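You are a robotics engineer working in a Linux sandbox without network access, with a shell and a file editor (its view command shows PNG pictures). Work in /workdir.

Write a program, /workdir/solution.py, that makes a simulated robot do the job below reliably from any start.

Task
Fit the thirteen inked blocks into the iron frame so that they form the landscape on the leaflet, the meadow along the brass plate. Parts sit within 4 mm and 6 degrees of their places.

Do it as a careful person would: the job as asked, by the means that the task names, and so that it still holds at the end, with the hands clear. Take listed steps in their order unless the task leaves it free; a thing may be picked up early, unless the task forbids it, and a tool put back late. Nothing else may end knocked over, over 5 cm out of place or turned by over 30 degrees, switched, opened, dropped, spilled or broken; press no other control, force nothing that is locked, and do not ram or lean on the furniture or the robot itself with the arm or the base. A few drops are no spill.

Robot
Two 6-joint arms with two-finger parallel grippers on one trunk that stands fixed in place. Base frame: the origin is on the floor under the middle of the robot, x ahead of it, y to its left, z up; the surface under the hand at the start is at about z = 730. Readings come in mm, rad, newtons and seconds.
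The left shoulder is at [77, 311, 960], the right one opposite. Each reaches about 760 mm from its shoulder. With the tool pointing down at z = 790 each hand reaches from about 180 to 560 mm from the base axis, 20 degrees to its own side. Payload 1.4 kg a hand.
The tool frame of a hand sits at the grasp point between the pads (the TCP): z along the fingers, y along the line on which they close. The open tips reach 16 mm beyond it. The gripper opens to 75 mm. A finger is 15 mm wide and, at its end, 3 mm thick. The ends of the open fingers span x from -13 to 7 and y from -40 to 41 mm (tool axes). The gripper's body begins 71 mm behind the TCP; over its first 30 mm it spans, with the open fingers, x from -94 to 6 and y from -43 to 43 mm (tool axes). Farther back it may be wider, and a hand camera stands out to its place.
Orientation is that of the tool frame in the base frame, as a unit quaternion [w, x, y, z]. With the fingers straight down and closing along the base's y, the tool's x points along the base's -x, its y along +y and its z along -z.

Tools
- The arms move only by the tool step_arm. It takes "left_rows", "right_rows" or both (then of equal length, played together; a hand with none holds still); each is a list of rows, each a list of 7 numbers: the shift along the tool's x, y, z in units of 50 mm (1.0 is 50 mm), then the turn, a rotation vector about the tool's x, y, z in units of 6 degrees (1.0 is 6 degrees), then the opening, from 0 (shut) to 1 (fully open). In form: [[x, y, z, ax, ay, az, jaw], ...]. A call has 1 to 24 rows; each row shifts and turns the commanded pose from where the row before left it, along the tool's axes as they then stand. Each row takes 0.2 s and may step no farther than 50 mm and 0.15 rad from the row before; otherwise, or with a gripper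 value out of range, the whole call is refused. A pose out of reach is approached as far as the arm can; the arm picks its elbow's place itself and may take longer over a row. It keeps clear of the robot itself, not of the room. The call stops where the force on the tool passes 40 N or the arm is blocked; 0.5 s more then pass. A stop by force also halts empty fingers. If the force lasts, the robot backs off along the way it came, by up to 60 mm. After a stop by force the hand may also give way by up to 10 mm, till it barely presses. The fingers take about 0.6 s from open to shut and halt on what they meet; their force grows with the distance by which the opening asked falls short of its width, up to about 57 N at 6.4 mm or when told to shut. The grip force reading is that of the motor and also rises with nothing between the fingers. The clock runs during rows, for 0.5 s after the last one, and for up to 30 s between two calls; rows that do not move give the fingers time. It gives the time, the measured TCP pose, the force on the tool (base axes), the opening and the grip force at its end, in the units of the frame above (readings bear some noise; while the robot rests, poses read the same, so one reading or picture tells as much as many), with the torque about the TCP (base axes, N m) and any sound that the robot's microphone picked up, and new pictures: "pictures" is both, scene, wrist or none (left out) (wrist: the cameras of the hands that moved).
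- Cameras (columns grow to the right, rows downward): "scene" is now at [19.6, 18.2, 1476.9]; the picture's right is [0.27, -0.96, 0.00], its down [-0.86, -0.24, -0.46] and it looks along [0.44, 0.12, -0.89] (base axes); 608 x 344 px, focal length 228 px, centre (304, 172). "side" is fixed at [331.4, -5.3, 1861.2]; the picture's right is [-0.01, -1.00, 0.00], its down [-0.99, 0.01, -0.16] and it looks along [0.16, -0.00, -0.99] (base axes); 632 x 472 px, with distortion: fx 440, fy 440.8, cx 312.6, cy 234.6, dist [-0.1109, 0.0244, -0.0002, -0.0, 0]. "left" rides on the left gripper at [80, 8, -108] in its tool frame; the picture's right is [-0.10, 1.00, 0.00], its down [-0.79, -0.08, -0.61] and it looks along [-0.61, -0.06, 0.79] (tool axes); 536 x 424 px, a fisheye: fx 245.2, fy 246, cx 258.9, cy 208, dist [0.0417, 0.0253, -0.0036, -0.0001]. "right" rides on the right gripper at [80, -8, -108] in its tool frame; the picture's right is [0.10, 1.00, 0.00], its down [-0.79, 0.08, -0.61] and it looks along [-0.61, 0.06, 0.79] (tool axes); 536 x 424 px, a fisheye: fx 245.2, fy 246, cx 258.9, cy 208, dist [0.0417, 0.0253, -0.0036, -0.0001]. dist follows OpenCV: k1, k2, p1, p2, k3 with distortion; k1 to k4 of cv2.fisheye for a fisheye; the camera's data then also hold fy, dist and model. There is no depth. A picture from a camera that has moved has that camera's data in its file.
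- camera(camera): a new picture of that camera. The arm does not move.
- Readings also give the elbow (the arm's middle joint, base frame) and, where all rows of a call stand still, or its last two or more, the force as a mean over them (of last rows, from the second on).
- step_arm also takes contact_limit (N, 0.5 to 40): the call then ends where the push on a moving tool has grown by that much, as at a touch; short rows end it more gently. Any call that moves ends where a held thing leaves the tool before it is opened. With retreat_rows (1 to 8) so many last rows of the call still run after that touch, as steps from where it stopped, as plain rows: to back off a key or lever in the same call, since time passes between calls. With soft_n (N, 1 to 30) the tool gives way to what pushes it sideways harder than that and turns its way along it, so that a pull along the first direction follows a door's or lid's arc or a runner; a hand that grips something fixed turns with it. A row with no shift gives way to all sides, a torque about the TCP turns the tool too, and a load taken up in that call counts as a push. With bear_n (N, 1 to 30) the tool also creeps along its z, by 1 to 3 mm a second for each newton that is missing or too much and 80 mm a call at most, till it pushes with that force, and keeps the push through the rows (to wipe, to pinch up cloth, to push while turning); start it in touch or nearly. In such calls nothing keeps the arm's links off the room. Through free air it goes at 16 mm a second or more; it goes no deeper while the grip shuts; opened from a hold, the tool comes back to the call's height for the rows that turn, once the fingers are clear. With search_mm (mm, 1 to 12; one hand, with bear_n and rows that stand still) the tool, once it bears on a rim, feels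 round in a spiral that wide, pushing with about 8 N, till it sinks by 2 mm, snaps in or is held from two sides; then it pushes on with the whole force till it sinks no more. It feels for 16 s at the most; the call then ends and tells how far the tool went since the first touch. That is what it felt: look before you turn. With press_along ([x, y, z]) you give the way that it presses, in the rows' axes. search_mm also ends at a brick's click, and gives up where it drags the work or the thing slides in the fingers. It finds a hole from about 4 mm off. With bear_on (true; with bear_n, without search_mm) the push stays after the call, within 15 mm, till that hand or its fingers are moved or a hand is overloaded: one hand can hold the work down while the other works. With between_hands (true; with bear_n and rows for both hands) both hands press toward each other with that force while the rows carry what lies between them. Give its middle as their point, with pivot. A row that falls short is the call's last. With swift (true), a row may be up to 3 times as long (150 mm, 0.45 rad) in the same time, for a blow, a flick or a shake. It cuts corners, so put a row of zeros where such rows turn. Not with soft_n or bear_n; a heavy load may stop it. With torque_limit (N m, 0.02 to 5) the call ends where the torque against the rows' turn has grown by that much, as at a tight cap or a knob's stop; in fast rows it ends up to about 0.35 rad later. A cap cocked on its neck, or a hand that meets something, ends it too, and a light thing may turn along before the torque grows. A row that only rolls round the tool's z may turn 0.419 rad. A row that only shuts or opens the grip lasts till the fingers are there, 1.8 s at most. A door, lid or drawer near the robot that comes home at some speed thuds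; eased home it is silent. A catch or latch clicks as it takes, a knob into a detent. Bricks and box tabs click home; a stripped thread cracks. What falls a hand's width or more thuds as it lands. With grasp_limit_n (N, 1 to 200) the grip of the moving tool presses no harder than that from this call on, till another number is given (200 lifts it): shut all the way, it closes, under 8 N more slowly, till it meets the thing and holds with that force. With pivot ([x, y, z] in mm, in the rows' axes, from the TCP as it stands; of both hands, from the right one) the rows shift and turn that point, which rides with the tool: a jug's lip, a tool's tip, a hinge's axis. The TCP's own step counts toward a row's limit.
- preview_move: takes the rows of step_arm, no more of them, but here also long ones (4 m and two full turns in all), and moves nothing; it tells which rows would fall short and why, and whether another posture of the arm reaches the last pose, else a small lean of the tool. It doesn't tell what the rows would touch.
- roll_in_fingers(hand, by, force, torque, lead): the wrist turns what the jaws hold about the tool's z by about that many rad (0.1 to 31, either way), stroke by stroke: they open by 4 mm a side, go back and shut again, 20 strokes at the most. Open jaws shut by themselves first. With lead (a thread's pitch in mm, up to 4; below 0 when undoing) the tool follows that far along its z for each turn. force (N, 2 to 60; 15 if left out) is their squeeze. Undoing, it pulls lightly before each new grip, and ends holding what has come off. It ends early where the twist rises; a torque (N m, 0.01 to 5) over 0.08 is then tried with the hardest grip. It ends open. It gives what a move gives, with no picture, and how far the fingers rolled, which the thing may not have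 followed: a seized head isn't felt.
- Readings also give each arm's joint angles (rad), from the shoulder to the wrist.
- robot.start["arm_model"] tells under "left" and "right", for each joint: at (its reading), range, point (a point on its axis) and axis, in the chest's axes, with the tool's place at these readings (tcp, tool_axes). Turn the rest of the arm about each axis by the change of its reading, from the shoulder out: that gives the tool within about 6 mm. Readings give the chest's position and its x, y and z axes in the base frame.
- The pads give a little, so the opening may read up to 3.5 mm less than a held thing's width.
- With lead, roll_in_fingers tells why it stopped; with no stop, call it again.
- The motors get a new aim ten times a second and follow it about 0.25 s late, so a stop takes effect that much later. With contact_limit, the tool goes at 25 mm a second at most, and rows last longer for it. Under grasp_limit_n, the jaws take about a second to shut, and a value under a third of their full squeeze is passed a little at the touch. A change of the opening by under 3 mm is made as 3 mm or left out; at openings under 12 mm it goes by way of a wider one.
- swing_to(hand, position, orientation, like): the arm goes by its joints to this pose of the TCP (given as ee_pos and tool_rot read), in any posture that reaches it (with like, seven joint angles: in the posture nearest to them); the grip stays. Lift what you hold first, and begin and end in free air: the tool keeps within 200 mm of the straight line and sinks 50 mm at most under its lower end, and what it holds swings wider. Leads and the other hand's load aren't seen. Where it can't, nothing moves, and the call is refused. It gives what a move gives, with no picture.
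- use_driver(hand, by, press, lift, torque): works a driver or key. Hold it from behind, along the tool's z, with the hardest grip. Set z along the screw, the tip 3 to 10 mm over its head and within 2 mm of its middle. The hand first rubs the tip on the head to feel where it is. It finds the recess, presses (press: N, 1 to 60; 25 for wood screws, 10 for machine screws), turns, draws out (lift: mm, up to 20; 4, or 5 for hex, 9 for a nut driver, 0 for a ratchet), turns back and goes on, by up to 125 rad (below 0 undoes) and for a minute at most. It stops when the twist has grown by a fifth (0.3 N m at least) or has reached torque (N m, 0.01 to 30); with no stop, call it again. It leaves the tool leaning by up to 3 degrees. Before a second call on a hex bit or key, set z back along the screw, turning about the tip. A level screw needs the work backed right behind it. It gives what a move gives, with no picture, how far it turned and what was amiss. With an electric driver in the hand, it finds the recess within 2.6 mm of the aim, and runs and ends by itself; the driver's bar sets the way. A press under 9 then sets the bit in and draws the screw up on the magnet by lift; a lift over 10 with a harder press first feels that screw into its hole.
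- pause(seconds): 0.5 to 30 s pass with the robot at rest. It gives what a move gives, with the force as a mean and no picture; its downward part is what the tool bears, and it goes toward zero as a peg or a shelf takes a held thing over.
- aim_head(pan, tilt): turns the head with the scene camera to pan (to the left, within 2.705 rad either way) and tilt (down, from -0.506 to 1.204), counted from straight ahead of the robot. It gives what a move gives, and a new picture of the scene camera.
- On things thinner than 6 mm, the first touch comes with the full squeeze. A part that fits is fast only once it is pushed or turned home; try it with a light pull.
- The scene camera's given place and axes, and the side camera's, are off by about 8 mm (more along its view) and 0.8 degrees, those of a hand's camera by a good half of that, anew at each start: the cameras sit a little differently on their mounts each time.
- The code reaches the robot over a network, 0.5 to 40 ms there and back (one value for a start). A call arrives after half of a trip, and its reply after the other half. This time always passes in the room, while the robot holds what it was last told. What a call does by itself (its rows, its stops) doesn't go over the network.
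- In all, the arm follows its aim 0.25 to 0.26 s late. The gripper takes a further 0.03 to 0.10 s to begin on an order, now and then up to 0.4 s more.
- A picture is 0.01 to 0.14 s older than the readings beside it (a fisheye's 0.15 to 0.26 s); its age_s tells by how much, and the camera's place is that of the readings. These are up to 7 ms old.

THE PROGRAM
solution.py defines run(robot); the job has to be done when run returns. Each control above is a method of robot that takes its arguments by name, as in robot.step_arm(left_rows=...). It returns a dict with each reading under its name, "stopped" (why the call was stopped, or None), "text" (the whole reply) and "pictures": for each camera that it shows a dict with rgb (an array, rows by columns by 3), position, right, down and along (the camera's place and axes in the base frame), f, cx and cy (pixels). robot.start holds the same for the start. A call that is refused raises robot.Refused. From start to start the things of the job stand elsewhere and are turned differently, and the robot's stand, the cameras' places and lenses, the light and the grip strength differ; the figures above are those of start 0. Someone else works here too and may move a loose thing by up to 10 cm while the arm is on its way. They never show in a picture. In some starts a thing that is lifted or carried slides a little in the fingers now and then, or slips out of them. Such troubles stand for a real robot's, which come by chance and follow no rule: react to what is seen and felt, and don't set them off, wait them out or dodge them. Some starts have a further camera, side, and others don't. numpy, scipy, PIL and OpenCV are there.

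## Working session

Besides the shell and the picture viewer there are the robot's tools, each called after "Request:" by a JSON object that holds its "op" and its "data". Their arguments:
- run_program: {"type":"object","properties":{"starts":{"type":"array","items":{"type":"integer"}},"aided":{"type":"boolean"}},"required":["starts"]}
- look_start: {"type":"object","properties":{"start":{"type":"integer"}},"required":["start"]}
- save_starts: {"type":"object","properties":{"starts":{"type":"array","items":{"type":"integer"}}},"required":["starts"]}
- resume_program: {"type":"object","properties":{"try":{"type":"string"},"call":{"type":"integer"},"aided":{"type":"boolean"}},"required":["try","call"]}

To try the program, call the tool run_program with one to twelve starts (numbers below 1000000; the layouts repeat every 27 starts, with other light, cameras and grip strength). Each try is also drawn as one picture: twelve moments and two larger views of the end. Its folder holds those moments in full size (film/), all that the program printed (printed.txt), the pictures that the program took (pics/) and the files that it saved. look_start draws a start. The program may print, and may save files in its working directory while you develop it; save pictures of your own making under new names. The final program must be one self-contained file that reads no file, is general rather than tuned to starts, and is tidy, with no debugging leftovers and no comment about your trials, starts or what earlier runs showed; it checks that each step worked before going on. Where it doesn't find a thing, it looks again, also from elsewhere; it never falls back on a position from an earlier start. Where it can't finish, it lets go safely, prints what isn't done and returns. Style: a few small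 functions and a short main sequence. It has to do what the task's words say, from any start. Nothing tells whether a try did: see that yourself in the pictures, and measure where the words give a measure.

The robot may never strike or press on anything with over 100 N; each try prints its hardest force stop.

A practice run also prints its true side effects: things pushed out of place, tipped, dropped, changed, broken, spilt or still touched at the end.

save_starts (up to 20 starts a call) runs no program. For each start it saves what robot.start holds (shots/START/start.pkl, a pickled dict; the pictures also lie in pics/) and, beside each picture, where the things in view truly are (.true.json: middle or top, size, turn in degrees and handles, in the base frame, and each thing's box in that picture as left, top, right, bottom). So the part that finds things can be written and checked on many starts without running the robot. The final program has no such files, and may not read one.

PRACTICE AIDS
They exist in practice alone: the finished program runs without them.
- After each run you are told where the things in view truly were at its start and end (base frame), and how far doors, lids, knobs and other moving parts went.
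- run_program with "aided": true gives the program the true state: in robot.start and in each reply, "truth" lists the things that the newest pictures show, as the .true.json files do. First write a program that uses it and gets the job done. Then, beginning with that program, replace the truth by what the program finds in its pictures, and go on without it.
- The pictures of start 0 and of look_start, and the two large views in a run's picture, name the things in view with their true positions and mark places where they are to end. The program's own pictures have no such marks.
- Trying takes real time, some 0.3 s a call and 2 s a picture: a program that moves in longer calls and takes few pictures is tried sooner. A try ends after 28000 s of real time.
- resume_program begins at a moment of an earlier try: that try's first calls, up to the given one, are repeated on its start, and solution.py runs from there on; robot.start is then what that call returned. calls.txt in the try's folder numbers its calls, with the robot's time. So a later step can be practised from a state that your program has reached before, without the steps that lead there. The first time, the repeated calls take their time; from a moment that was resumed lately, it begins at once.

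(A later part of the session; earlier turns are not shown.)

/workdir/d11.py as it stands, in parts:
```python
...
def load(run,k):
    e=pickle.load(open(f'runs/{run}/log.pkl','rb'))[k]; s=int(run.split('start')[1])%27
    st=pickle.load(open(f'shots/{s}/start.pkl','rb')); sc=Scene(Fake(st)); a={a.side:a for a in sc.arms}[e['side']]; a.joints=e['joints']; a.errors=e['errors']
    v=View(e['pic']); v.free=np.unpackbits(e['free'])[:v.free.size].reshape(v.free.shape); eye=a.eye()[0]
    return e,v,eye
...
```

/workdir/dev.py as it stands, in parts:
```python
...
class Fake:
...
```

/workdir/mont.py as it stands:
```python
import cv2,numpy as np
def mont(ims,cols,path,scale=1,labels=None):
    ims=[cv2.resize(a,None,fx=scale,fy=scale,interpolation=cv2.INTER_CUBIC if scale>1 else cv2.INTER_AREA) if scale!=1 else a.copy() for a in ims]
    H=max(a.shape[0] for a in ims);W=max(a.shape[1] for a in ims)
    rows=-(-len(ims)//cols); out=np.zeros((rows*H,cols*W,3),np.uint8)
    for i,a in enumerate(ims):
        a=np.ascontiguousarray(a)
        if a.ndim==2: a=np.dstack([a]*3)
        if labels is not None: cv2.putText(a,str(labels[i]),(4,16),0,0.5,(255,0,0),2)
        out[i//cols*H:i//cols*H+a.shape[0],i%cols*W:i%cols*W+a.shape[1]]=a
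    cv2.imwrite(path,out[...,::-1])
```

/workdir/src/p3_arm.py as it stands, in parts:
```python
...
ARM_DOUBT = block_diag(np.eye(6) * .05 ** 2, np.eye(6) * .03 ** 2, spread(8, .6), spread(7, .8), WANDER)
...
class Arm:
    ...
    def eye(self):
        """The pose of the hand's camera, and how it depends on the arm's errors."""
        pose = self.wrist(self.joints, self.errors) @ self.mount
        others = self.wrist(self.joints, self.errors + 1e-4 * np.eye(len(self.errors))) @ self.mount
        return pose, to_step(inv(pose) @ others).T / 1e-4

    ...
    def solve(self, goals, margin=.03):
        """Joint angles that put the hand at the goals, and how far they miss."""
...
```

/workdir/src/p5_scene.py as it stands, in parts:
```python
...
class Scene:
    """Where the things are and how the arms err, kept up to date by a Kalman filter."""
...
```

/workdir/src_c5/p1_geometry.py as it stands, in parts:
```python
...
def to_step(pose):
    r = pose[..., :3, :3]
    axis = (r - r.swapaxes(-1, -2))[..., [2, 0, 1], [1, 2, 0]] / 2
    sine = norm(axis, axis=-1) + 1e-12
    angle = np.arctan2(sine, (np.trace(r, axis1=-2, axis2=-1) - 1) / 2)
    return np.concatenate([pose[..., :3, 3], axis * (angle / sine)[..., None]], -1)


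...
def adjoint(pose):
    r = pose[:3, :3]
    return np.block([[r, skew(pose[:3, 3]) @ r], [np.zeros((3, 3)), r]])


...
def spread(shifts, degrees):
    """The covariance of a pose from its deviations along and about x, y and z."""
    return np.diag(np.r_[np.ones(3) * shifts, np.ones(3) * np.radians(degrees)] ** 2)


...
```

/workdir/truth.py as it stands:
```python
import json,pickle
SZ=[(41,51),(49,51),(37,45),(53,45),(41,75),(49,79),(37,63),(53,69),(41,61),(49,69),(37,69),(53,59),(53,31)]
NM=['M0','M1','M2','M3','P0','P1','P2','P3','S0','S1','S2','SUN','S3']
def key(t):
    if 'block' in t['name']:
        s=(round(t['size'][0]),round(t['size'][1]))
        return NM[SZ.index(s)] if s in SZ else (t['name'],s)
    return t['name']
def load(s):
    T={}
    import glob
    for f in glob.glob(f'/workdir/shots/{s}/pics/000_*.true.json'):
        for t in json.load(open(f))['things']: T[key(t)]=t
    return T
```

View /workdir/v/a.png

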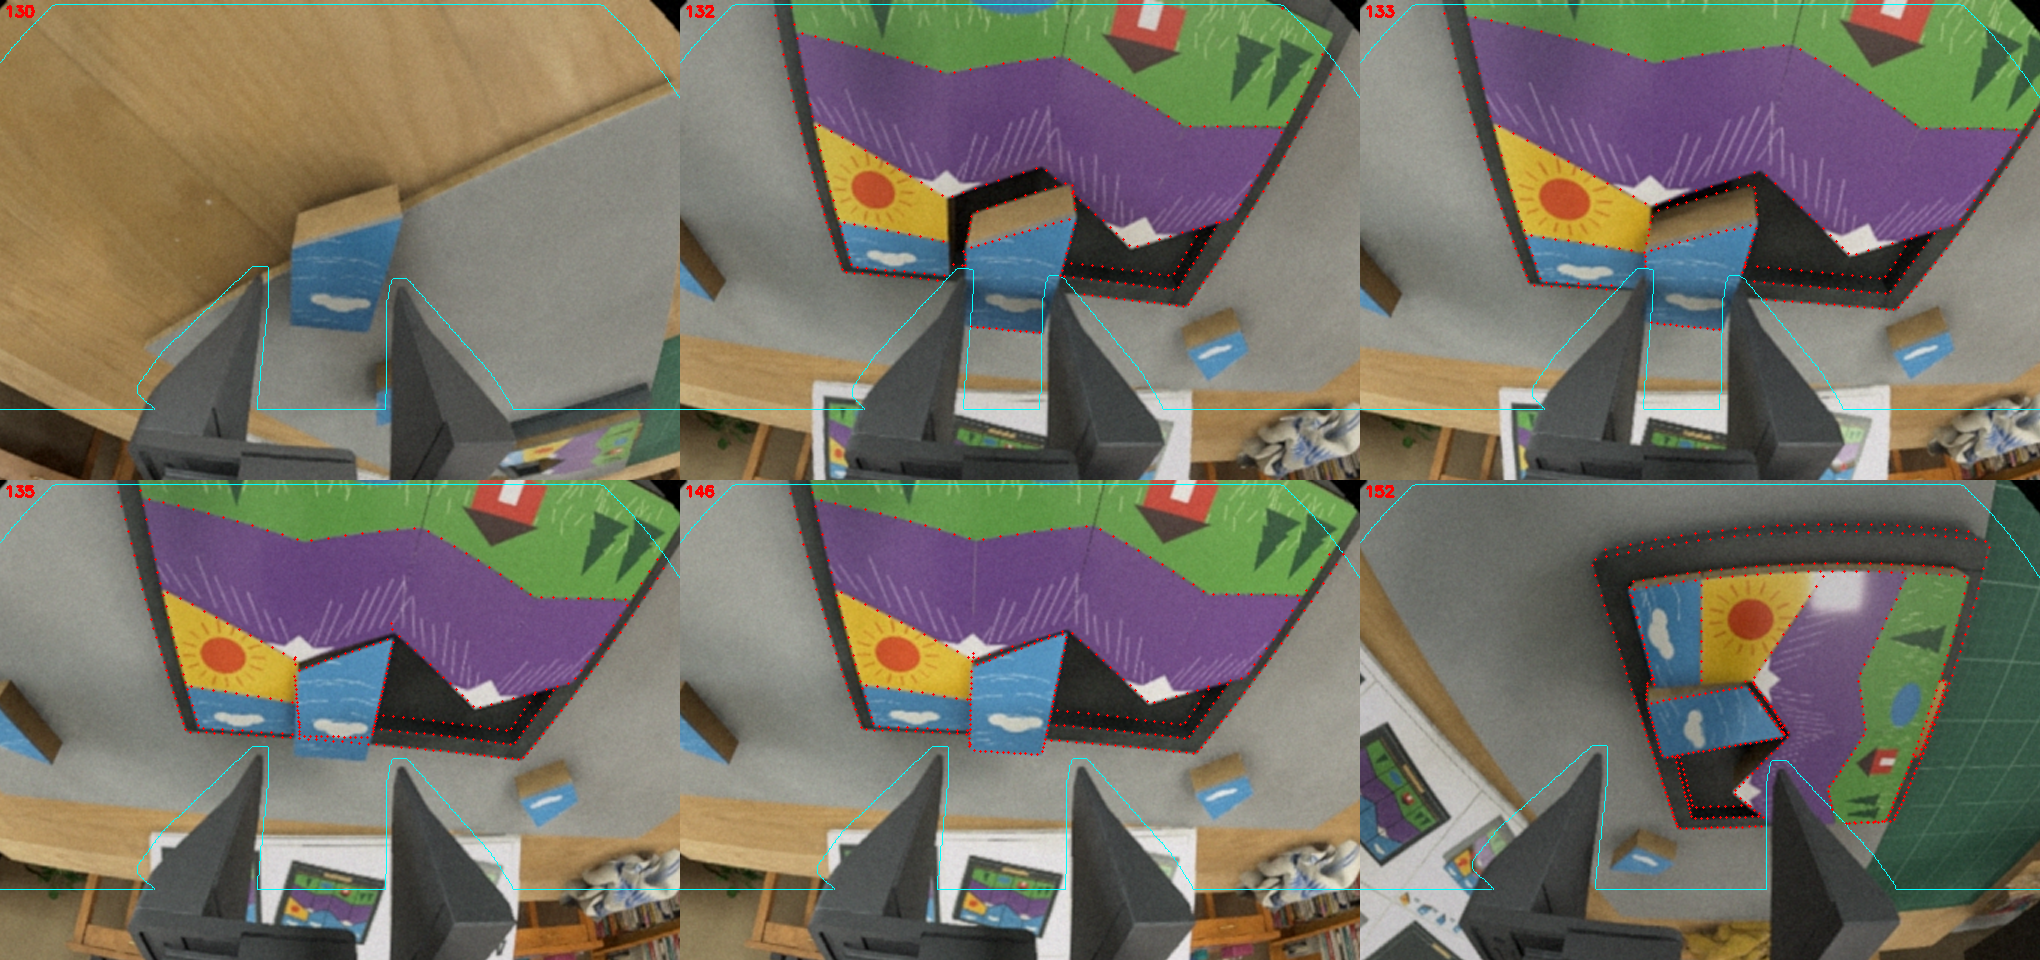

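```bash
cd /workdir && cat > d18.py <<'EOF'
from dev import *
np.set_printoptions(precision=2,suppress=True,linewidth=200)
def data(run,w):
    L=pickle.load(open(run+'/log.pkl','rb')); G=pickle.load(open(run+'/gl.pkl','rb')); s=int(run.split('start')[1])%27
    sc=Scene(Fake(pickle.load(open(f'shots/{s}/start.pkl','rb')))); out=[]
    for a in sc.arms:
        S=np.zeros(6); q=a.joints; ev=sorted([(g['pic']-.5,i,g) for i,g in enumerate(G) if g['side']==a.side]+[(k,0,e) for k,e in enumerate(L) if e['side']==a.side],key=lambda t:t[:2]); D=[]
        for k,_,e in ev:
            S=np.clip(S+(e['joints']-q)/w,-1,1); q=e['joints']
            if 'tracks' in e:
                T=[t for t in e['tracks'] if t[0]=='F' and t[5]>.7 and t[6]>.5]
                if T: D.append((q,S,T[-1][4],e['errors'],e['poses']['F']))
        out.append((a,D))
    return out
def fit(a,D,use):
    F=D[-1][4]; err=D[-1][3].copy(); err[24:]=0; A=[];b=[]
    for q,S,P,_,_ in D:
        a.joints=q; a.errors=err; eye,J=a.eye(); pose=inv(eye)@F
        Jq=(-adjoint(inv(pose))@J); A.append(np.c_[Jq[:,:24],np.eye(6),Jq[:,:6]*S*use]); b.append(to_step(inv(pose)@P))
    A=np.array(A); b=np.array(b); W=1/np.array([1.5,1.5,1.5,.006,.006,.004]); prior=inv(block_diag(ARM_DOUBT[:24,:24],spread(10,2),np.eye(6)*.02**2))
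    Aw=(A*W[:,None]).reshape(-1,36); x=np.linalg.solve(Aw.T@Aw+prior,Aw.T@(b*W).ravel()); r=b-A@x
    return r.std(0)[:3],np.degrees(x[30:])
if __name__=='__main__':
  for run in sorted(glob.glob('runs/021*')):
    for a,D in data(run,float(sys.argv[1])):
        if len(D)>14: r0,_=fit(a,D,0); r1,x=fit(a,D,1); print(run[-3:],a.side[0],len(D),r0,r1,x)
EOF
python d18.py .008
```

```text
110 l 35 [ 3.35  4.53  9.59] [ 11.92   9.62   9.74] [-2.71  0.21 -0.26 -0.28  0.43  5.66]
110 r 22 [ 11.44   8.42  16.51] [ 16.46  14.18  16.58] [-0.87  0.47  0.61  0.16  0.52 18.18]
114 r 43 [  8.77   4.27  20.56] [ 50.32  25.64  25.6 ] [10.39  0.62  0.13 -0.14  3.8   9.85]
115 l 44 [ 4.82  3.72  8.85] [ 36.06  16.58  10.04] [ 5.93  0.15  0.36  0.56  2.79 -4.96]
115 r 15 [ 50.25  44.08  71.22] [ 60.18  44.44  79.23] [ -6.51  -2.94   0.82   0.27  -3.84 -36.7 ]
118 l 27 [ 3.38  3.44  6.1 ] [ 13.35  18.37   5.49] [ 0.57  0.23 -0.25 -0.96  6.96 50.68]
118 r 51 [  6.91   5.47  10.02] [ 28.36  24.31  12.1 ] [ 6.35  0.11  0.3   0.1   1.75 -7.91]
120 l 46 [ 3.18  4.39  2.77] [ 21.01  13.41   5.34] [-3.21 -0.09 -0.09 -0.07  3.78 14.39]
123 l 20 [ 10.16  11.65  28.28] [ 36.51  45.67  26.96] [12.26 -0.01 -0.9  -1.42  1.36 19.5 ]
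123 r 41 [  7.42   6.96  16.38] [ 11.38  11.57  13.84] [-2.82  0.74  0.45  0.76 -0.53 -4.8 ]
124 r 27 [ 1.48  1.09  1.41] [ 1.1   0.85  0.92] [-0.18 -0.16 -0.   -0.   -0.06 -0.13]
126 l 39 [ 1.16  1.52  1.1 ] [ 1.11  0.89  0.71] [-0.26 -0.1  -0.09 -0.08 -0.07 -0.25]
127 l 46 [ 2.9   3.33  4.37] [  8.63  10.72   3.15] [ -1.16  -0.05  -0.29  -0.85  -2.19 -12.74]
129 l 49 [ 3.63  1.69  5.6 ] [ 47.12  22.62   8.96] [ 8.65  0.13 -0.02 -0.35  1.32 31.69]
131 l 36 [ 0.68  0.9   0.52] [ 0.51  0.64  0.44] [-0.2  -0.02 -0.01 -0.03  0.01 -0.14]
131 r 18 [ 1.25  1.27  0.75] [ 0.43  0.47  0.31] [-0.2  -0.08 -0.01 -0.07 -0.21 -0.11]
133 l 24 [ 0.82  1.15  0.63] [ 0.46  0.55  0.45] [-0.26 -0.04 -0.05 -0.08 -0.03 -0.07]
133 r 18 [ 1.31  1.39  0.68] [ 0.74  0.77  0.47] [-0.19 -0.04 -0.01 -0.04  0.07 -0.11]
```

```bash
cd /workdir && ls && wc -l src/*.py && cat build.sh && cat src/p0_*.py src/p1_*.py src/p2_*.py src/p3_*.py
```

```text
__pycache__
a3.py
a4.py
b1.py
b2.py
b3.py
b4.py
b5.py
b6.py
b7.py
build.sh
c1.py
c2.py
c3.py
c4.py
cam.py
d1.py
d10.py
d11.py
d11b.py
d12.py
d13.pkl
d13.py
d14.py
d14.txt
d15.py
d16.py
d17.py
d18.py
d2.py
d3.py
d4.py
d5.pkl
d5.py
d6.py
d7.py
d8.py
d9.py
dev.py
e1.py
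e2.py
e3.py
e4.py
e5.py
e6.py
e7.py
e8.py
ed.py
exp1.py
exp2.py
exp3.py
exp_head.py
kin.py
mont.py
notes.txt
old_solution.py
pics
runs
shots
solution.py
src
src_c4
src_c5
start0
t1.py
t2.py
t3.py
t4.py
t5.py
t6.py
trk.py
truth.py
v
v1.py
v2.py
v3.py
v4.py
vis.py
   14 src/p0_head.py
   64 src/p1_geometry.py
  123 src/p2_shapes.py
  224 src/p3_arm.py
  351 src/p4_vision.py
  125 src/p5_scene.py
  136 src/p6_survey.py
  156 src/p7_plan.py
  201 src/p8_handle.py
   67 src/p9_main.py
   28 src/x_collect.py
   69 src/x_dev.py
   29 src/x_drag.py
   38 src/x_fault.py
   17 src/x_prev.py
   35 src/x_touch.py
 1677 total
#!/bin/bash
# usage: build.sh [extra dev files]
cd /workdir/src && cat p[0-9]_*.py "$@" > ../solution.py
"""Fits the thirteen linocut blocks into the iron frame.

Units are mm and rad; a pose is a 4 x 4 matrix. The hand cameras measure the
blocks and the frame, and with them how far each arm lies off its readings.
Each block is then slid against its neighbours and let down into its place.
"""
from contextlib import suppress

import cv2
import numpy as np
from numpy.linalg import inv, norm
from scipy.linalg import block_diag
from scipy.spatial.transform import Rotation


# ---------------------------------------------------------------- geometry

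UP = np.array([0., 0., 1.])


def rigid(rotation=np.eye(3), position=(0, 0, 0)):
    shape = np.broadcast_shapes(np.shape(rotation)[:-2], np.shape(position)[:-1])
    pose = np.zeros(shape + (4, 4))
    pose[..., :3, :3], pose[..., :3, 3], pose[..., 3, 3] = rotation, position, 1
    return pose


def skew(v):
    return np.cross(np.eye(3), np.asarray(v, float)[..., None, :])


def to_pose(step):
    """The pose of a shift and a rotation vector, six numbers in all."""
    step = np.asarray(step, float)
    k, angle = skew(step[..., 3:]), norm(step[..., 3:], axis=-1)[..., None, None] + 1e-12
    return rigid(np.eye(3) + np.sin(angle) / angle * k + (1 - np.cos(angle)) / angle ** 2 * k @ k,
                 step[..., :3])


def to_step(pose):
    r = pose[..., :3, :3]
    axis = (r - r.swapaxes(-1, -2))[..., [2, 0, 1], [1, 2, 0]] / 2
    sine = norm(axis, axis=-1) + 1e-12
    angle = np.arctan2(sine, (np.trace(r, axis1=-2, axis2=-1) - 1) / 2)
    return np.concatenate([pose[..., :3, 3], axis * (angle / sine)[..., None]], -1)


def shift(x=0., y=0., z=0.):
    return rigid(position=np.stack(np.broadcast_arrays(x, y, z), -1))


def turn(axis, angle):
    return to_pose(np.multiply.outer(angle, np.eye(6)[3 + 'xyz'.index(axis)]))


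def yaw_of(pose):
    return np.arctan2(pose[1, 0] - pose[0, 1], pose[0, 0] + pose[1, 1])


def adjoint(pose):
    r = pose[:3, :3]
    return np.block([[r, skew(pose[:3, 3]) @ r], [np.zeros((3, 3)), r]])


def apply(pose, points):
    return np.asarray(points, float) @ pose[..., :3, :3].swapaxes(-1, -2) + (
        pose[:3, 3] if pose.ndim == 2 else pose[..., None, :3, 3])


def spread(shifts, degrees):
    """The covariance of a pose from its deviations along and about x, y and z."""
    return np.diag(np.r_[np.ones(3) * shifts, np.ones(3) * np.radians(degrees)] ** 2)


def pointing_down(yaw, tilt):
    """The hand with its fingers leaning by tilt toward the direction yaw."""
    return turn('z', yaw) @ turn('y', np.pi - np.asarray(tilt))


# ---------------------------------------------------------------- the puzzle

# Frame axes: x along the brass plate, y away from it, origin in the middle of the underside.
COLUMNS = np.array([0, 42, 92, 130, 184]) - 92.
HORIZONS = np.array([[0] * 5, [40, 52, 36, 46, 30], [88, 116, 80, 100, 66], [150] * 5]) - 75.
SUN_TOP = np.array([126, 118]) - 75.
HEIGHT, FLOOR, WALL, GAP = 22., 5., 16., .6
BRASS = (-30, 30, -86.5, -78)
TABLE, TOPS = 730., 757.
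# Hue range and least saturation of each ink, for different kinds of light.
INKS = [('meadow', 72, 120, .25), ('meadow', 65, 108, .35), ('mountain', 255, 310, .2), ('mountain', 245, 325, .1),
        ('sky', 190, 228, .25), ('sky', 180, 235, .15), ('sun', 36, 62, .5), ('sun', 46, 64, .3)]
WOOD, WATER = (22, 50, .33), (175, 235, .15)
# The corners of a block's four sides, its inked face and its back, anticlockwise from outside.
FACES = np.array([[i, i + 4, (i + 1) % 4 + 4, (i + 1) % 4] for i in range(4)] + [[0, 1, 2, 3], [7, 6, 5, 4]])


def on_table(x, y):
    return (170 < x) & (x < 745) & (np.abs(y) < 560)


def rectangle(left, right, bottom, top):
    return np.array([[left, bottom], [right, bottom], [right, top], [left, top]], float)


def at_height(outline, z):
    return np.c_[outline, np.full(len(outline), z)]


def outward(outline):
    along = np.roll(outline, -1, 0) - outline
    return np.c_[along[:, 1], -along[:, 0]] / norm(along, axis=1)[:, None]


def prism(outline, low, high):
    """A convex solid as rows of outward normal and distance."""
    normals = outward(outline)
    return np.vstack([np.c_[at_height(normals, 0), (normals * outline).sum(1)], [0, 0, 1, high], [0, 0, -1, -low]])


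def clearance(things, points):
    """How far these points lie outside the things, given with their poses."""
    gaps = [(apply(inv(pose), points) @ solid[:, :3].T - solid[:, 3]).max(-1)
            for thing, pose in things.items() for solid in thing.solids]
    return np.min([np.full(points.shape[:-1], np.inf), *gaps], 0)


def edge_points(starts, ends, weight, gap):
    """Points along edges, as rows of place, direction and weight."""
    rows = []
    for a, b in zip(starts, ends):
        length = norm(b - a)
        rows += [[*(a + (b - a) * t / length), *((b - a) / length), weight]
                 for t in np.linspace(2.5, length - 2.5, max(2, int(length / gap)))]
    return np.array(rows)


def rim(outline, z, weight, gap):
    corners = at_height(outline, z)
    return edge_points(corners, np.roll(corners, -1, 0), weight, gap)


class Block:
    """One block. Its axes are the frame's, with the origin in the middle of its inked face."""

    def __init__(self, ink, column, row, below, above):
        corners = np.c_[COLUMNS[[column, column + 1, column + 1, column]], [*below, *above[::-1]]]
        corners += GAP / 2 * np.array([[1, 1], [-1, 1], [-1, -1], [1, -1]])
        self.name, self.ink, self.column, self.row = f'{ink} block {column + 1}', ink, column, row
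        self.outline, self.width = corners - corners.mean(0), np.ptp(corners[:, 0])
        self.waist = (self.outline[:2, 1].max() + self.outline[2:, 1].min()) / 2
        self.snug = shift(GAP * (4 - column), -GAP * (row + 1)) @ shift(*corners.mean(0), FLOOR + HEIGHT)
        self.solids = [prism(self.outline, -HEIGHT, 0)]
        self.corners = np.vstack([at_height(self.outline, 0), at_height(self.outline, -HEIGHT)])
        self.edges = np.vstack([rim(self.outline, 0, 1, 3), rim(self.outline, -HEIGHT, .4, 4),
                                edge_points(at_height(self.outline, -HEIGHT), at_height(self.outline, -2), .4, 4)])

    def resting(self, down):
        """Its pose with this direction of its own pointing down, over the origin and touching that level."""
        pose = rigid(Rotation.align_vectors([-UP], [down])[0].as_matrix())
        corners = apply(pose, self.corners)
        return shift(*-corners[:, :2].mean(0), -corners[:, 2].min()) @ pose


class Frame:
    """The frame together with the blocks that are in it."""
    name = 'frame'
    outline, inner = rectangle(-106.3, 106.3, -89.3, 89.3), rectangle(-92.3, 92.3, -75.3, 75.3)

    def __init__(self):
        self.fill([])

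    def fill(self, blocks):
        self.blocks = blocks
        self.solids = [prism(np.array([self.outline[i - 1], self.outline[i], self.inner[i], self.inner[i - 1]]), 0, WALL)
                       for i in range(4)]
        edges = [rim(self.outline, WALL, 1, 5), rim(self.inner, WALL, .7, 5), rim(self.outline, 0, .4, 6),
                 rim(self.inner, FLOOR, .4, 6), rim(rectangle(*BRASS), WALL + 1, .7, 4)]
        for block in blocks:
            corners = apply(block.snug, at_height(block.outline, 0))
            plain = np.array([True, block.column == 3, True, block.column == 0])
            self.solids.append(prism(corners[:, :2], FLOOR, FLOOR + HEIGHT))
            edges.append(edge_points(corners[plain], np.roll(corners, -1, 0)[plain], 1, 5))
        self.edges = np.vstack(edges)


def puzzle():
    """The blocks in the leaflet's order, row by row, each row from its right end."""
    blocks = []
    for row, ink in enumerate(['meadow', 'mountain', 'sky']):
        for column in 3, 2, 1, 0:
            below, above = HORIZONS[row:row + 2, column:column + 2]
            if (row, column) == (2, 3):
                blocks += [Block('sun', 3, 2, below, SUN_TOP), Block(ink, 3, 3, SUN_TOP, above)]
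            else:
                blocks.append(Block(ink, column, row, below, above))
    return blocks


BLOCKS, FRAME = puzzle(), Frame()
POND = BLOCKS[1]


# ---------------------------------------------------------------- arms

JOINTS = [0, 1, 3, 4, 5, 6]
OPEN, CARRY = 75., 805.
# The front and top of the robot's body; balls round the hand's camera, its line of sight, fingers and housing.
BODY = np.array([162., 846.])
BULGES = np.array([[80, 0, -108, 22], [63, 0, -78, 6], [50, 0, -55, 6], [0, 40, 0, 15], [0, -40, 0, 15],
                   [-90, 35, -85, 35], [-90, -35, -85, 35]], float)
MISS_SCALE = np.array([1, 1, 1, 60, 60, 60.])
# What friction usually holds each joint back by, going down and going up.
LAG = np.outer([-1, 1], [.005, .015, .008, .006, .006, .007])
# How an arm may lie off its readings: the joints' zeros, their give under
# weight, the shoulder's place, the hand's seat, and a rest that varies with posture.
WANDER = spread(1.5, .25)
ARM_DOUBT = block_diag(np.eye(6) * .05 ** 2, np.eye(6) * .03 ** 2, spread(8, .6), spread(7, .8), WANDER)


class Setback(Exception):
    """A step has not worked out."""


def camera_pose(picture):
    axes = np.transpose([picture['right'], picture['down'], picture['along']])
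    return rigid(Rotation.from_matrix(axes).as_matrix(), picture['position'])


def overhead(hands):
    """The poses above these, and clear of the body, from which the fingertips travel."""
    tips = (hands @ shift(z=16))[..., :3, 3]
    return shift(np.maximum(225 - tips[..., 0], 0), 0, CARRY - tips[..., 2]) @ hands


class Arm:
    """One arm, moved through its joint angles."""

    def __init__(self, robot, side):
        start, model = robot.start, robot.start['arm_model'][side]
        chest = rigid(np.transpose(start['chest axes']), start['chest position'])
        self.robot, self.side, self.sign = robot, side, 1 if side == 'left' else -1
        self.zero, self.limits = np.take(model['at'], JOINTS), np.take(model['range'], JOINTS, 0)
        self.points = apply(chest, np.take(model['point'], JOINTS, 0))
        self.axes = np.take(model['axis'], JOINTS, 0) @ chest[:3, :3].T
        self.axes /= norm(self.axes, axis=1)[:, None]
        self.tool = chest @ rigid(np.transpose(model['tool_axes']), model['tcp'])
        self.screws = rigid(skew(self.axes), np.cross(self.points, self.axes)) * [[1], [1], [1], [0]]
        self.errors, self.lag = np.zeros(len(ARM_DOUBT)), LAG.copy()
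        self.read(start)
        self.aim, self.opening, self.load, self.parked = self.joints, OPEN, None, False
        self.mount = inv(self.reading) @ camera_pose(start['pictures'][side])
        self.tips, self.tips_known, self.open_views = np.eye(4), False, []

    def read(self, reply):
        turned = Rotation.from_quat(np.roll(reply[self.side + '_tool_rot'], -1))
        self.reading = rigid(turned.as_matrix(), reply[self.side + '_ee_pos'])
        self.width = reply[self.side + '_width']
        self.joints = np.take(reply[self.side + '_joint angles'], JOINTS)
        self.joints = self.joints + self.correction(self.joints, self.chain(self.joints)[0], self.reading)

    def chain(self, joints):
        """The pose that the robot reads at these joint angles, and its Jacobian."""
        pose, axes, points = np.eye(4), [], []
        for i, screw in enumerate(self.screws):
            angle = (joints[..., i] - self.zero[i])[..., None, None]
            pose = pose @ (np.eye(4) + np.sin(angle) * screw + (1 - np.cos(angle)) * (screw @ screw))
            axes.append(pose[..., :3, :3] @ self.axes[i])
            points.append(pose[..., :3, :3] @ self.points[i] + pose[..., :3, 3])
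        pose, axes, points = pose @ self.tool, np.stack(axes, -2), np.stack(points, -2)
        speeds = np.cross(axes, pose[..., None, :3, 3] - points)
        return pose, np.concatenate([speeds, axes], -1).swapaxes(-1, -2)

    def wrist(self, joints, errors):
        pose, jacobian = self.chain(joints)
        lever = pose[..., None, :3, :3] @ [-35., 0, -110]
        load = (jacobian[..., 2, :] + np.cross(jacobian[..., 3:, :].swapaxes(-1, -2), lever)[..., 2]) / 400
        pose = self.chain(joints + errors[..., :6] + errors[..., 6:12] * load)[0]
        shoulder = shift(*self.points[0])
        return (shoulder @ to_pose(errors[..., 12:18]) @ inv(shoulder) @ pose
                @ to_pose(errors[..., 18:24] + errors[..., 24:]))

    def hand(self, joints=None):
        """Where the hand truly is, as far as the pictures have shown."""
        return self.wrist(self.joints if joints is None else joints, self.errors) @ self.tips

    def eye(self):
        """The pose of the hand's camera, and how it depends on the arm's errors."""
        pose = self.wrist(self.joints, self.errors) @ self.mount
        others = self.wrist(self.joints, self.errors + 1e-4 * np.eye(len(self.errors))) @ self.mount
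        return pose, to_step(inv(pose) @ others).T / 1e-4

    def correction(self, joints, pose, goal, loose=True):
        """The damped change of the loose joints that takes pose toward goal."""
        miss = to_step(rigid(goal[..., :3, :3] @ pose[..., :3, :3].swapaxes(-1, -2), (goal - pose)[..., :3, 3]))
        jacobian = self.chain(joints)[1] * MISS_SCALE[:, None] * loose
        back = jacobian.swapaxes(-1, -2)
        step = np.linalg.solve(back @ jacobian + 25 * np.eye(6), back @ (miss * MISS_SCALE)[..., None])[..., 0]
        return step / np.maximum(1, np.abs(step).max(-1, keepdims=True) / .6)

    def solve(self, goals, margin=.03):
        """Joint angles that put the hand at the goals, and how far they miss."""
        low, high = self.limits[:, 0] + margin + [0, 0, .22, 0, 0, 0], self.limits[:, 1] - margin
        joints = np.array([0, 1, 1, 1, 1.57, 0]) - np.multiply.outer(
            self.heading(goals[..., :3, 3]), [self.sign, 0, 0, 0, 0, 0])
        for step in range(13):
            loose = step < 10 or ((low < joints) & (joints < high))[..., None, :]
            joints = np.clip(joints + self.correction(joints, self.hand(joints), goals, loose), low, high)
        return joints, norm(to_step(inv(goals) @ self.hand(joints)) * MISS_SCALE, axis=-1)

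    def heading(self, places):
        away = places - self.points[0]
        return np.arctan2(away[..., 1], away[..., 0])

    def play(self, aims, **options):
        """Command these joint angles, one to a row."""
        gap = to_step(inv(self.chain(self.aim)[0]) @ self.chain(aims[0])[0])
        lead = np.linspace(self.aim, aims[0], 2 + int(max(norm(gap[:3]) / 30, norm(gap[3:]) / .1)))
        aims = np.vstack([lead[1:-1], aims])
        poses = self.chain(np.vstack([self.aim, aims]))[0]
        rows = np.c_[to_step(inv(poses[:-1]) @ poses[1:]) / np.repeat([50, np.radians(6)], 3),
                     np.full(len(aims), self.opening / OPEN)]
        self.aim, self.parked = aims[-1], False
        for first in range(0, len(rows), 24):
            reply = self.robot.step_arm(**{self.side + '_rows': rows[first:first + 24].tolist()}, **options)
            self.read(reply)
            if reply['stopped'] or 'short by' in reply['text']:
                self.aim = self.joints
                raise Setback(f"the {self.side} arm stopped: {reply['stopped'] or 'out of reach'}")

    def glide(self, goal, pace=30., free=True):
        """Move straight in the joints, each commanded ahead by what its friction holds back."""
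        start, way = self.joints, (goal > self.joints).astype(int)
        moving = np.abs(goal - start) > .0015
        ends = self.chain(np.array([start, goal]))[0]
        probe = self.chain(np.linspace(start, goal, 9))[0]
        length = np.abs(to_step(inv(probe[:-1]) @ probe[1:]) * [1, 1, 1, 370, 370, 370])
        count = int(8 * max(norm(length[:, :3], axis=1).max(), norm(length[:, 3:], axis=1).max()) / pace) + 2
        parts = np.cumsum(np.minimum(np.minimum(np.arange(1, count + 1), np.arange(count, 0, -1)), 2))[:, None]
        path = start + (goal - start) * parts / parts[-1]
        poses = self.chain(path)[0]
        dip = np.maximum(ends[:, 2, 3].min() - poses[:, 2, 3], 0)
        path += self.correction(path, poses, shift(z=dip) @ poses)
        aims = np.where(moving, path + self.lag[way, range(6)], self.aim + path - goal)
        self.play(np.clip(aims, self.limits[:, 0] + .01, self.limits[:, 1] - .01))
        surprise = self.aim - self.joints - self.lag[way, range(6)]
        if free and np.abs(surprise * moving).max() < .04:
            self.lag[way, range(6)] += .35 * moving * surprise
            self.lag = np.clip(self.lag, LAG - .013, LAG + .013)

    def move(self, goal, within=10., pace=30., free=True):
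        """Take the hand to a pose, correcting by the readings until it is within so many mm."""
        joints, miss = self.solve(goal)
        if miss > 4.5:
            raise Setback(f'the {self.side} arm does not reach far enough')
        for _ in range(6):
            self.glide(joints, pace, free)
            if np.all(np.abs((goal - self.hand())[:3, 3]) < within):
                break

    def press(self, goal):
        """Go slowly toward a pose that something may keep the hand from."""
        self.move(goal, np.inf, 6, free=False)

    def rise(self):
        hand = self.hand()
        if overhead(hand)[2, 3] > hand[2, 3] + 10:
            self.glide(self.solve(overhead(hand))[0], 15, free=False)

    def trace(self, goals):
        """Follow these poses closely, one to a row."""
        path = self.solve(goals)[0]
        self.play(path + self.lag[(np.gradient(path, axis=0) > 0).astype(int), range(6)])

    def room(self, joints):
        """How far the arm stays from the robot's body and from its own shoulder."""
        balls = apply(self.chain(joints)[0], BULGES[:, :3])
        gaps = norm(np.maximum(balls[..., ::2] - BODY, 0), axis=-1) - BULGES[:, 3]
        shoulder = norm(balls[..., 0, :2] - self.points[0, :2], axis=-1) - 110
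        return np.min([gaps.min(-1), shoulder, (1.26 - joints[..., 0]) * 300], 0)

    def strain(self, hands):
        """The cost of getting to these poses from above: high near the body or stretched, infinite out of reach."""
        heading = self.heading(hands[..., :3, 3])
        joints, miss = self.solve(shift(4 * np.cos(heading), 4 * np.sin(heading)) @ hands, .12)
        room = self.room(joints)
        reached = (miss < .3) & (room > 4)
        reached[reached] = self.solve(overhead(hands[reached]), .12)[1] < .3
        return np.where(reached, 4 * np.maximum(24 - room, 0) + 250 * np.maximum(.65 - joints[..., 2], 0), np.inf)

    def set_opening(self, opening):
        self.opening = float(np.clip(opening, 0, OPEN))
        self.load = None if opening else self.load
        self.play(np.array([self.aim] * 4))

    def let_go(self, opening, back=0.):
        """Stop pushing, open the fingers, draw them back so far, and rise."""
        self.play(np.array([self.joints] * 2))
        self.set_opening(opening)
        if back:
            self.press(shift(z=5) @ self.hand() @ shift(z=-back))
            self.move(shift(z=50) @ self.hand())
        self.rise()

    def holds(self):
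        return self.opening == 0 and self.width > 15

    def resume(self):
        """Rise and reset the robot's commanded pose, which is in doubt after a stop."""
        with suppress(Setback):
            self.rise()
        self.aim = self.joints
        self.read(self.robot.swing_to(
            hand=self.side, position=self.reading[:3, 3].tolist(),
            orientation=np.roll(Rotation.from_matrix(self.reading[:3, :3]).as_quat(), 1).tolist()))

    def park(self):
        if not self.parked:
            self.rise()
            self.move(shift(270, 420 * self.sign, 840 if self.holds() else 950) @ pointing_down(.3 * self.sign, 0), 50)
            self.resume()
            self.parked = True

    def snapshot(self):
        return self.robot.camera(camera=self.side)['pictures'][self.side]
```

```bash
cd /workdir && cat src/p8_*.py src/p9_*.py
```

```text
# ---------------------------------------------------------------- handling

def confirm(scene, arm, block):
    """Measure a block anew from where the hand is."""
    view, before = scene.look(arm), scene.poses[block]
    if block not in scene.spot_blocks(arm, view) and not (block in scene.poses and scene.follow(arm, view, block)):
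        scene.forget(block, before[:3, 3])
        raise Setback(f'the {block.name} is not where it was')
    if norm(to_step(inv(before) @ scene.poses[block]) * MISS_SCALE) > 25:
        raise Setback(f'the {block.name} has moved')


def hover(arm, pose, grip):
    """Go to travelling height over a place, and as much higher as the arm gets if the block is to be turned over."""
    hands = shift(z=np.array([55, 40, 25, 10, 0]) * rights(grip)) @ overhead(pose @ grip)
    arm.move(hands[np.maximum(arm.solve(hands)[1], 1).argmin()])


def approach(scene, arm, block, hand, opening):
    """Bring the fingertips down to just above a block; hand is their goal in its axes."""
    ready(scene, arm)
    arm.opening = min(opening, OPEN)
    hover(arm, scene.poses[block], hand)
    confirm(scene, arm, block)
    arm.move(shift(z=17) @ scene.poses[block] @ hand, 4, 10)
    confirm(scene, arm, block)


def pick(scene, arm, block, grip):
    """Take a block and lift it; gives its pose in the hand's axes."""
    width = span(block, grip)
    approach(scene, arm, block, grip, width + LEEWAY)
    for _ in range(4):
        arm.move(scene.poses[block] @ grip, (3, 3, 1.2), 8)
        confirm(scene, arm, block)
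        miss = (scene.poses[block] @ grip - arm.hand()) @ [0, 0, 16, 1]
        note('down', miss[:3])
        if abs(miss[2]) < 1.6 and norm(miss) < 6:
            break
    if abs(miss[2]) > 3.5:
        raise Setback(f'the fingers do not get round the {block.name}')
    pose, arm.load = scene.poses[block], (block, grip)
    held = inv(arm.hand()) @ pose
    scene.forget(block, pose[:3, 3])
    arm.set_opening(0)
    note('picked', arm.width - width)
    if abs(arm.width + 1 - width) > 2.5:
        arm.let_go(width + LEEWAY)
        raise Setback(f'the fingers missed the {block.name}')
    arm.rise()
    if rights(grip):
        hover(arm, pose, grip)
    return held


def set_aside(scene, arm):
    """Put the held block down on a free place, looking at that place first."""
    block, grip = arm.load
    for _ in range(3):
        pose = choose_clearing(scene, arm, block, grip)
        note('aside', pose[:3, 3], np.degrees(np.arccos(pose[2, 2])), np.degrees(np.arccos(-(pose @ grip)[2, 2])))
        hover(arm, pose, grip)
        scene.spot_blocks(arm, scene.look(arm))
        scene.forget(block, pose[:3, 3])
        if not scene.blocks_near(pose[:3, 3], 65):
            break
    arm.move(shift(z=14) @ pose @ grip, pace=15)
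    arm.press(shift(z=-4) @ pose @ grip)
    arm.let_go(span(block, grip) + LEEWAY, back=30 * rights(grip))


def drag(scene, arm, block, touch, ways, hook=False):
    """Set the fingertips on or behind a block and draw it by these shifts."""
    approach(scene, arm, block, touch, 0 if hook else 16)
    hand = scene.poses[block] @ shift(z=-12 if hook else -20) @ touch
    scene.forget(block, scene.poses[block][:3, 3] + ways[-1])
    arm.press(hand)
    for start, end in zip([np.zeros(3), *ways], ways):
        arm.trace(shift(*np.linspace(start, end, int(norm(end - start) / 7) + 3).T) @ hand)
    arm.rise()
    arm.set_opening(OPEN)


def fetch(scene, block):
    """Draw a block that can't be gripped where it lies to where it can."""
    hook = min(norm(scene.poses[block][:2, 3] - arm.points[0, :2]) for arm in scene.arms) > 500
    arm, touch, yaw = choose_touch(scene, block, hook)
    turns = yaw + np.pi + np.radians(np.arange(-30, 31, 15) if hook else np.arange(0, 360, 15))
    way = choose_way(scene, arm, block, touch, turns)
    note('DRAG', block.name, arm.side, hook, np.degrees(np.arccos(-touch[2, 2])), scene.poses[block][:3, 3], way)
    drag(scene, arm, block, touch, [way], hook)


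def study_hold(scene, arm, block, held):
    """Measure the frame anew, and give the held block's pose in the hand's axes."""
    view, hand = scene.look(arm), inv(arm.mount) @ arm.tips
    sighting = track(view, block, hand @ held, spread([2.5, 4, 3], [5, 2, 2]), {FRAME: scene.seen_by(arm)[FRAME]})
    if sighting.match < .55:
        raise Setback(f'the {block.name} does not show well in the fingers')
    if not scene.follow(arm, view, FRAME, cover={block: sighting.pose}):
        scene.frame_lost = True
        raise Setback('the frame is not where it was')
    return inv(hand) @ sighting.pose


def finger_depth(held):
    """How far the fingertips reach below the face of a block that has this pose in the hand's axes."""
    return -apply(inv(held), [[7, 0, 16], [-8, 0, 16]])[:, 2].min()


def insert(scene, arm, block, held):
    """Slide the held block against its neighbours, which stand above the frame's wall, and let it down."""
    def over(x, y, z):
        return scene.seat(block) @ shift(x, y, z) @ inv(held)

    def offset():
        return to_step(inv(scene.seat(block)) @ arm.hand() @ held)

    slope, middle = outward(block.outline)[0], (WALL - FLOOR + HEIGHT) / 2
    clear, pushes = (-6, 6 * (slope[0] - 1) / slope[1]), np.array([(8, 3), (3, -10), (8, -6)])
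    if block.column < 3:
        early = pushes if block.row else [(8, clear[1])]
    else:
        early = [(-5, -9)] if block.row == 3 else []
    arm.move(overhead(over(*clear, 0)))
    held = study_hold(scene, arm, block, held)
    for _ in range(2):
        arm.move(over(*clear, HEIGHT + 8), 3, 12)
        held = study_hold(scene, arm, block, held)
        note('near', offset(), finger_depth(held))
        if not 1 < finger_depth(held) < 11:
            raise Setback(f'the {block.name} sits badly in the fingers')
        arm.move(over(*clear, middle), (3, 3, 2), 8)
        note('mid', offset())
        for push in early:
            arm.press(over(*push, middle))
        note('early', offset())
        low = finger_depth(held) - (2 if block.column < 3 else 4)
        arm.press(over(*np.clip([clear, *early][-1], [-6, -4], [5, 12]), low - 3 * bool(len(early))))
        note('low', offset())
        for vigour in 1, 1.5:
            for push in pushes * vigour:
                arm.press(over(*push, low))
            held = study_hold(scene, arm, block, held)
            x, y, z = offset()[:3]
            note('seen', offset())
            if x > 4 or y < -4.5 or z > middle:
                break
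            if max(-x, y) < 2.5 * vigour:
                return arm.let_go(block.width + LEEWAY)
    raise Setback(f'the {block.name} does not go in')


def advance(scene, block):
    """Take a block one step on: into its place if that can be done, else to where it is easier to take."""
    if scene.frame_lost:
        find_frame(scene, *overview(scene))
    if block not in scene.poses:
        return search(scene, block)
    if scene.poses[block][2, 2] < UPRIGHT:
        arm, grip = choose_righting(scene, block)
        note('RIGHT', block.name, arm.side, scene.poses[block][:3, 3], np.degrees(np.arccos(scene.poses[block][2, 2])), np.degrees(np.arccos(-(scene.poses[block] @ grip)[2, 2])))
        pick(scene, arm, block, grip)
        return set_aside(scene, arm)
    miss = to_step(inv(scene.seat(block)) @ scene.poses[block])
    choice = choose_grip(scene, block)
    if norm(miss[:2]) < 12 and abs(miss[5]) < .25 and (choice is None or scene.setbacks % 3 < 2):
        arm, touch, _ = choose_touch(scene, block, False)
        note('RUB', miss)
        ways = np.array([[12, 2, 0], [2, -14, 0], [10, -8, 0]]) - miss[:3] * [1, 1, 0]
        drag(scene, arm, block, touch, ways @ scene.poses[FRAME][:3, :3].T)
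    elif choice is None:
        return fetch(scene, block)
    else:
        arm, grip, direct = choice
        note('plan', block.name, arm.side, direct, np.degrees(np.arcsin(-grip[2, 0])), scene.poses[block][:3, 3])
        held = pick(scene, arm, block, grip)
        if not direct:
            return set_aside(scene, arm)
        insert(scene, arm, block, held)
    scene.forget(block, scene.seat(block)[:3, 3])
    check_seat(scene, arm, scene.look(arm), block)
    if block not in FRAME.blocks:
        raise Setback(f'the {block.name} does not lie flat in its place')


def recover(scene):
    """Get both hands free and above the things after a setback."""
    for arm in scene.arms:
        if not arm.parked or arm.holds():
            arm.resume()
        if arm.holds():
            if scene.frame_lost:
                find_frame(scene, *overview(scene))
            ready(scene, arm)
            set_aside(scene, arm)
        elif arm.opening == 0:
            if arm.load:
                scene.forget(arm.load[0], arm.hand()[:3, 3])
            arm.set_opening(OPEN)


# ---------------------------------------------------------------- the job

def due():
    return next((block for block in BLOCKS if block not in FRAME.blocks), None)


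def inspect(scene):
    """Look at the landscape so far, and strike from it the blocks that aren't in their places."""
    if scene.frame_lost:
        find_frame(scene, *overview(scene))
    for arm in sorted(scene.arms, key=lambda arm: arm.parked):
        view = look_at(scene, arm, scene.poses[FRAME][:3, 3], 190)
        if view and scene.follow(arm, view, FRAME):
            for block in FRAME.blocks:
                if view.ink_share(block, scene.seen_by(arm)[FRAME] @ block.snug) < .8:
                    note('STRUCK', block.name)
                    scene.forget(block, scene.seat(block)[:3, 3])
            return
    scene.frame_lost = True
    raise Setback('the frame is not where it was')


def withdraw(scene):
    recover(scene)
    for arm in scene.arms:
        arm.park()


def persist(scene, step, is_done=lambda: True, setbacks=3):
    """Repeat a step until it has worked, recovering from setbacks in between."""
    scene.setbacks, shaken = 0, False
    for _ in range(3 * setbacks):
        try:
            if shaken:
                recover(scene)
                if FRAME.blocks and scene.setbacks % 3 == 2:
                    inspect(scene)
            shaken = False
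            step(scene)
            if is_done():
                return
        except (Setback, scene.robot.Refused) as setback:
            print(f'Setback: {setback}.')
            note('SETBACK', setback)
            scene.setbacks, shaken = scene.setbacks + 1, True
            if scene.setbacks == setbacks:
                break
    raise Setback('too many tries')


def run(robot):
    scene = Scene(robot)
    with suppress(Setback):
        persist(scene, survey)
        for _ in range(2 * len(BLOCKS)):
            count = len(FRAME.blocks)
            persist(scene, lambda scene: advance(scene, due()), lambda: len(FRAME.blocks) > count, 12)
            if not due():
                persist(scene, inspect)
            if not due():
                break
    with suppress(Setback):
        persist(scene, withdraw)
    missing = [block.name for block in BLOCKS if block not in FRAME.blocks]
    print('Not fitted: ' + ', '.join(missing) + '.' if missing else 'All thirteen blocks lie in the frame.')
```

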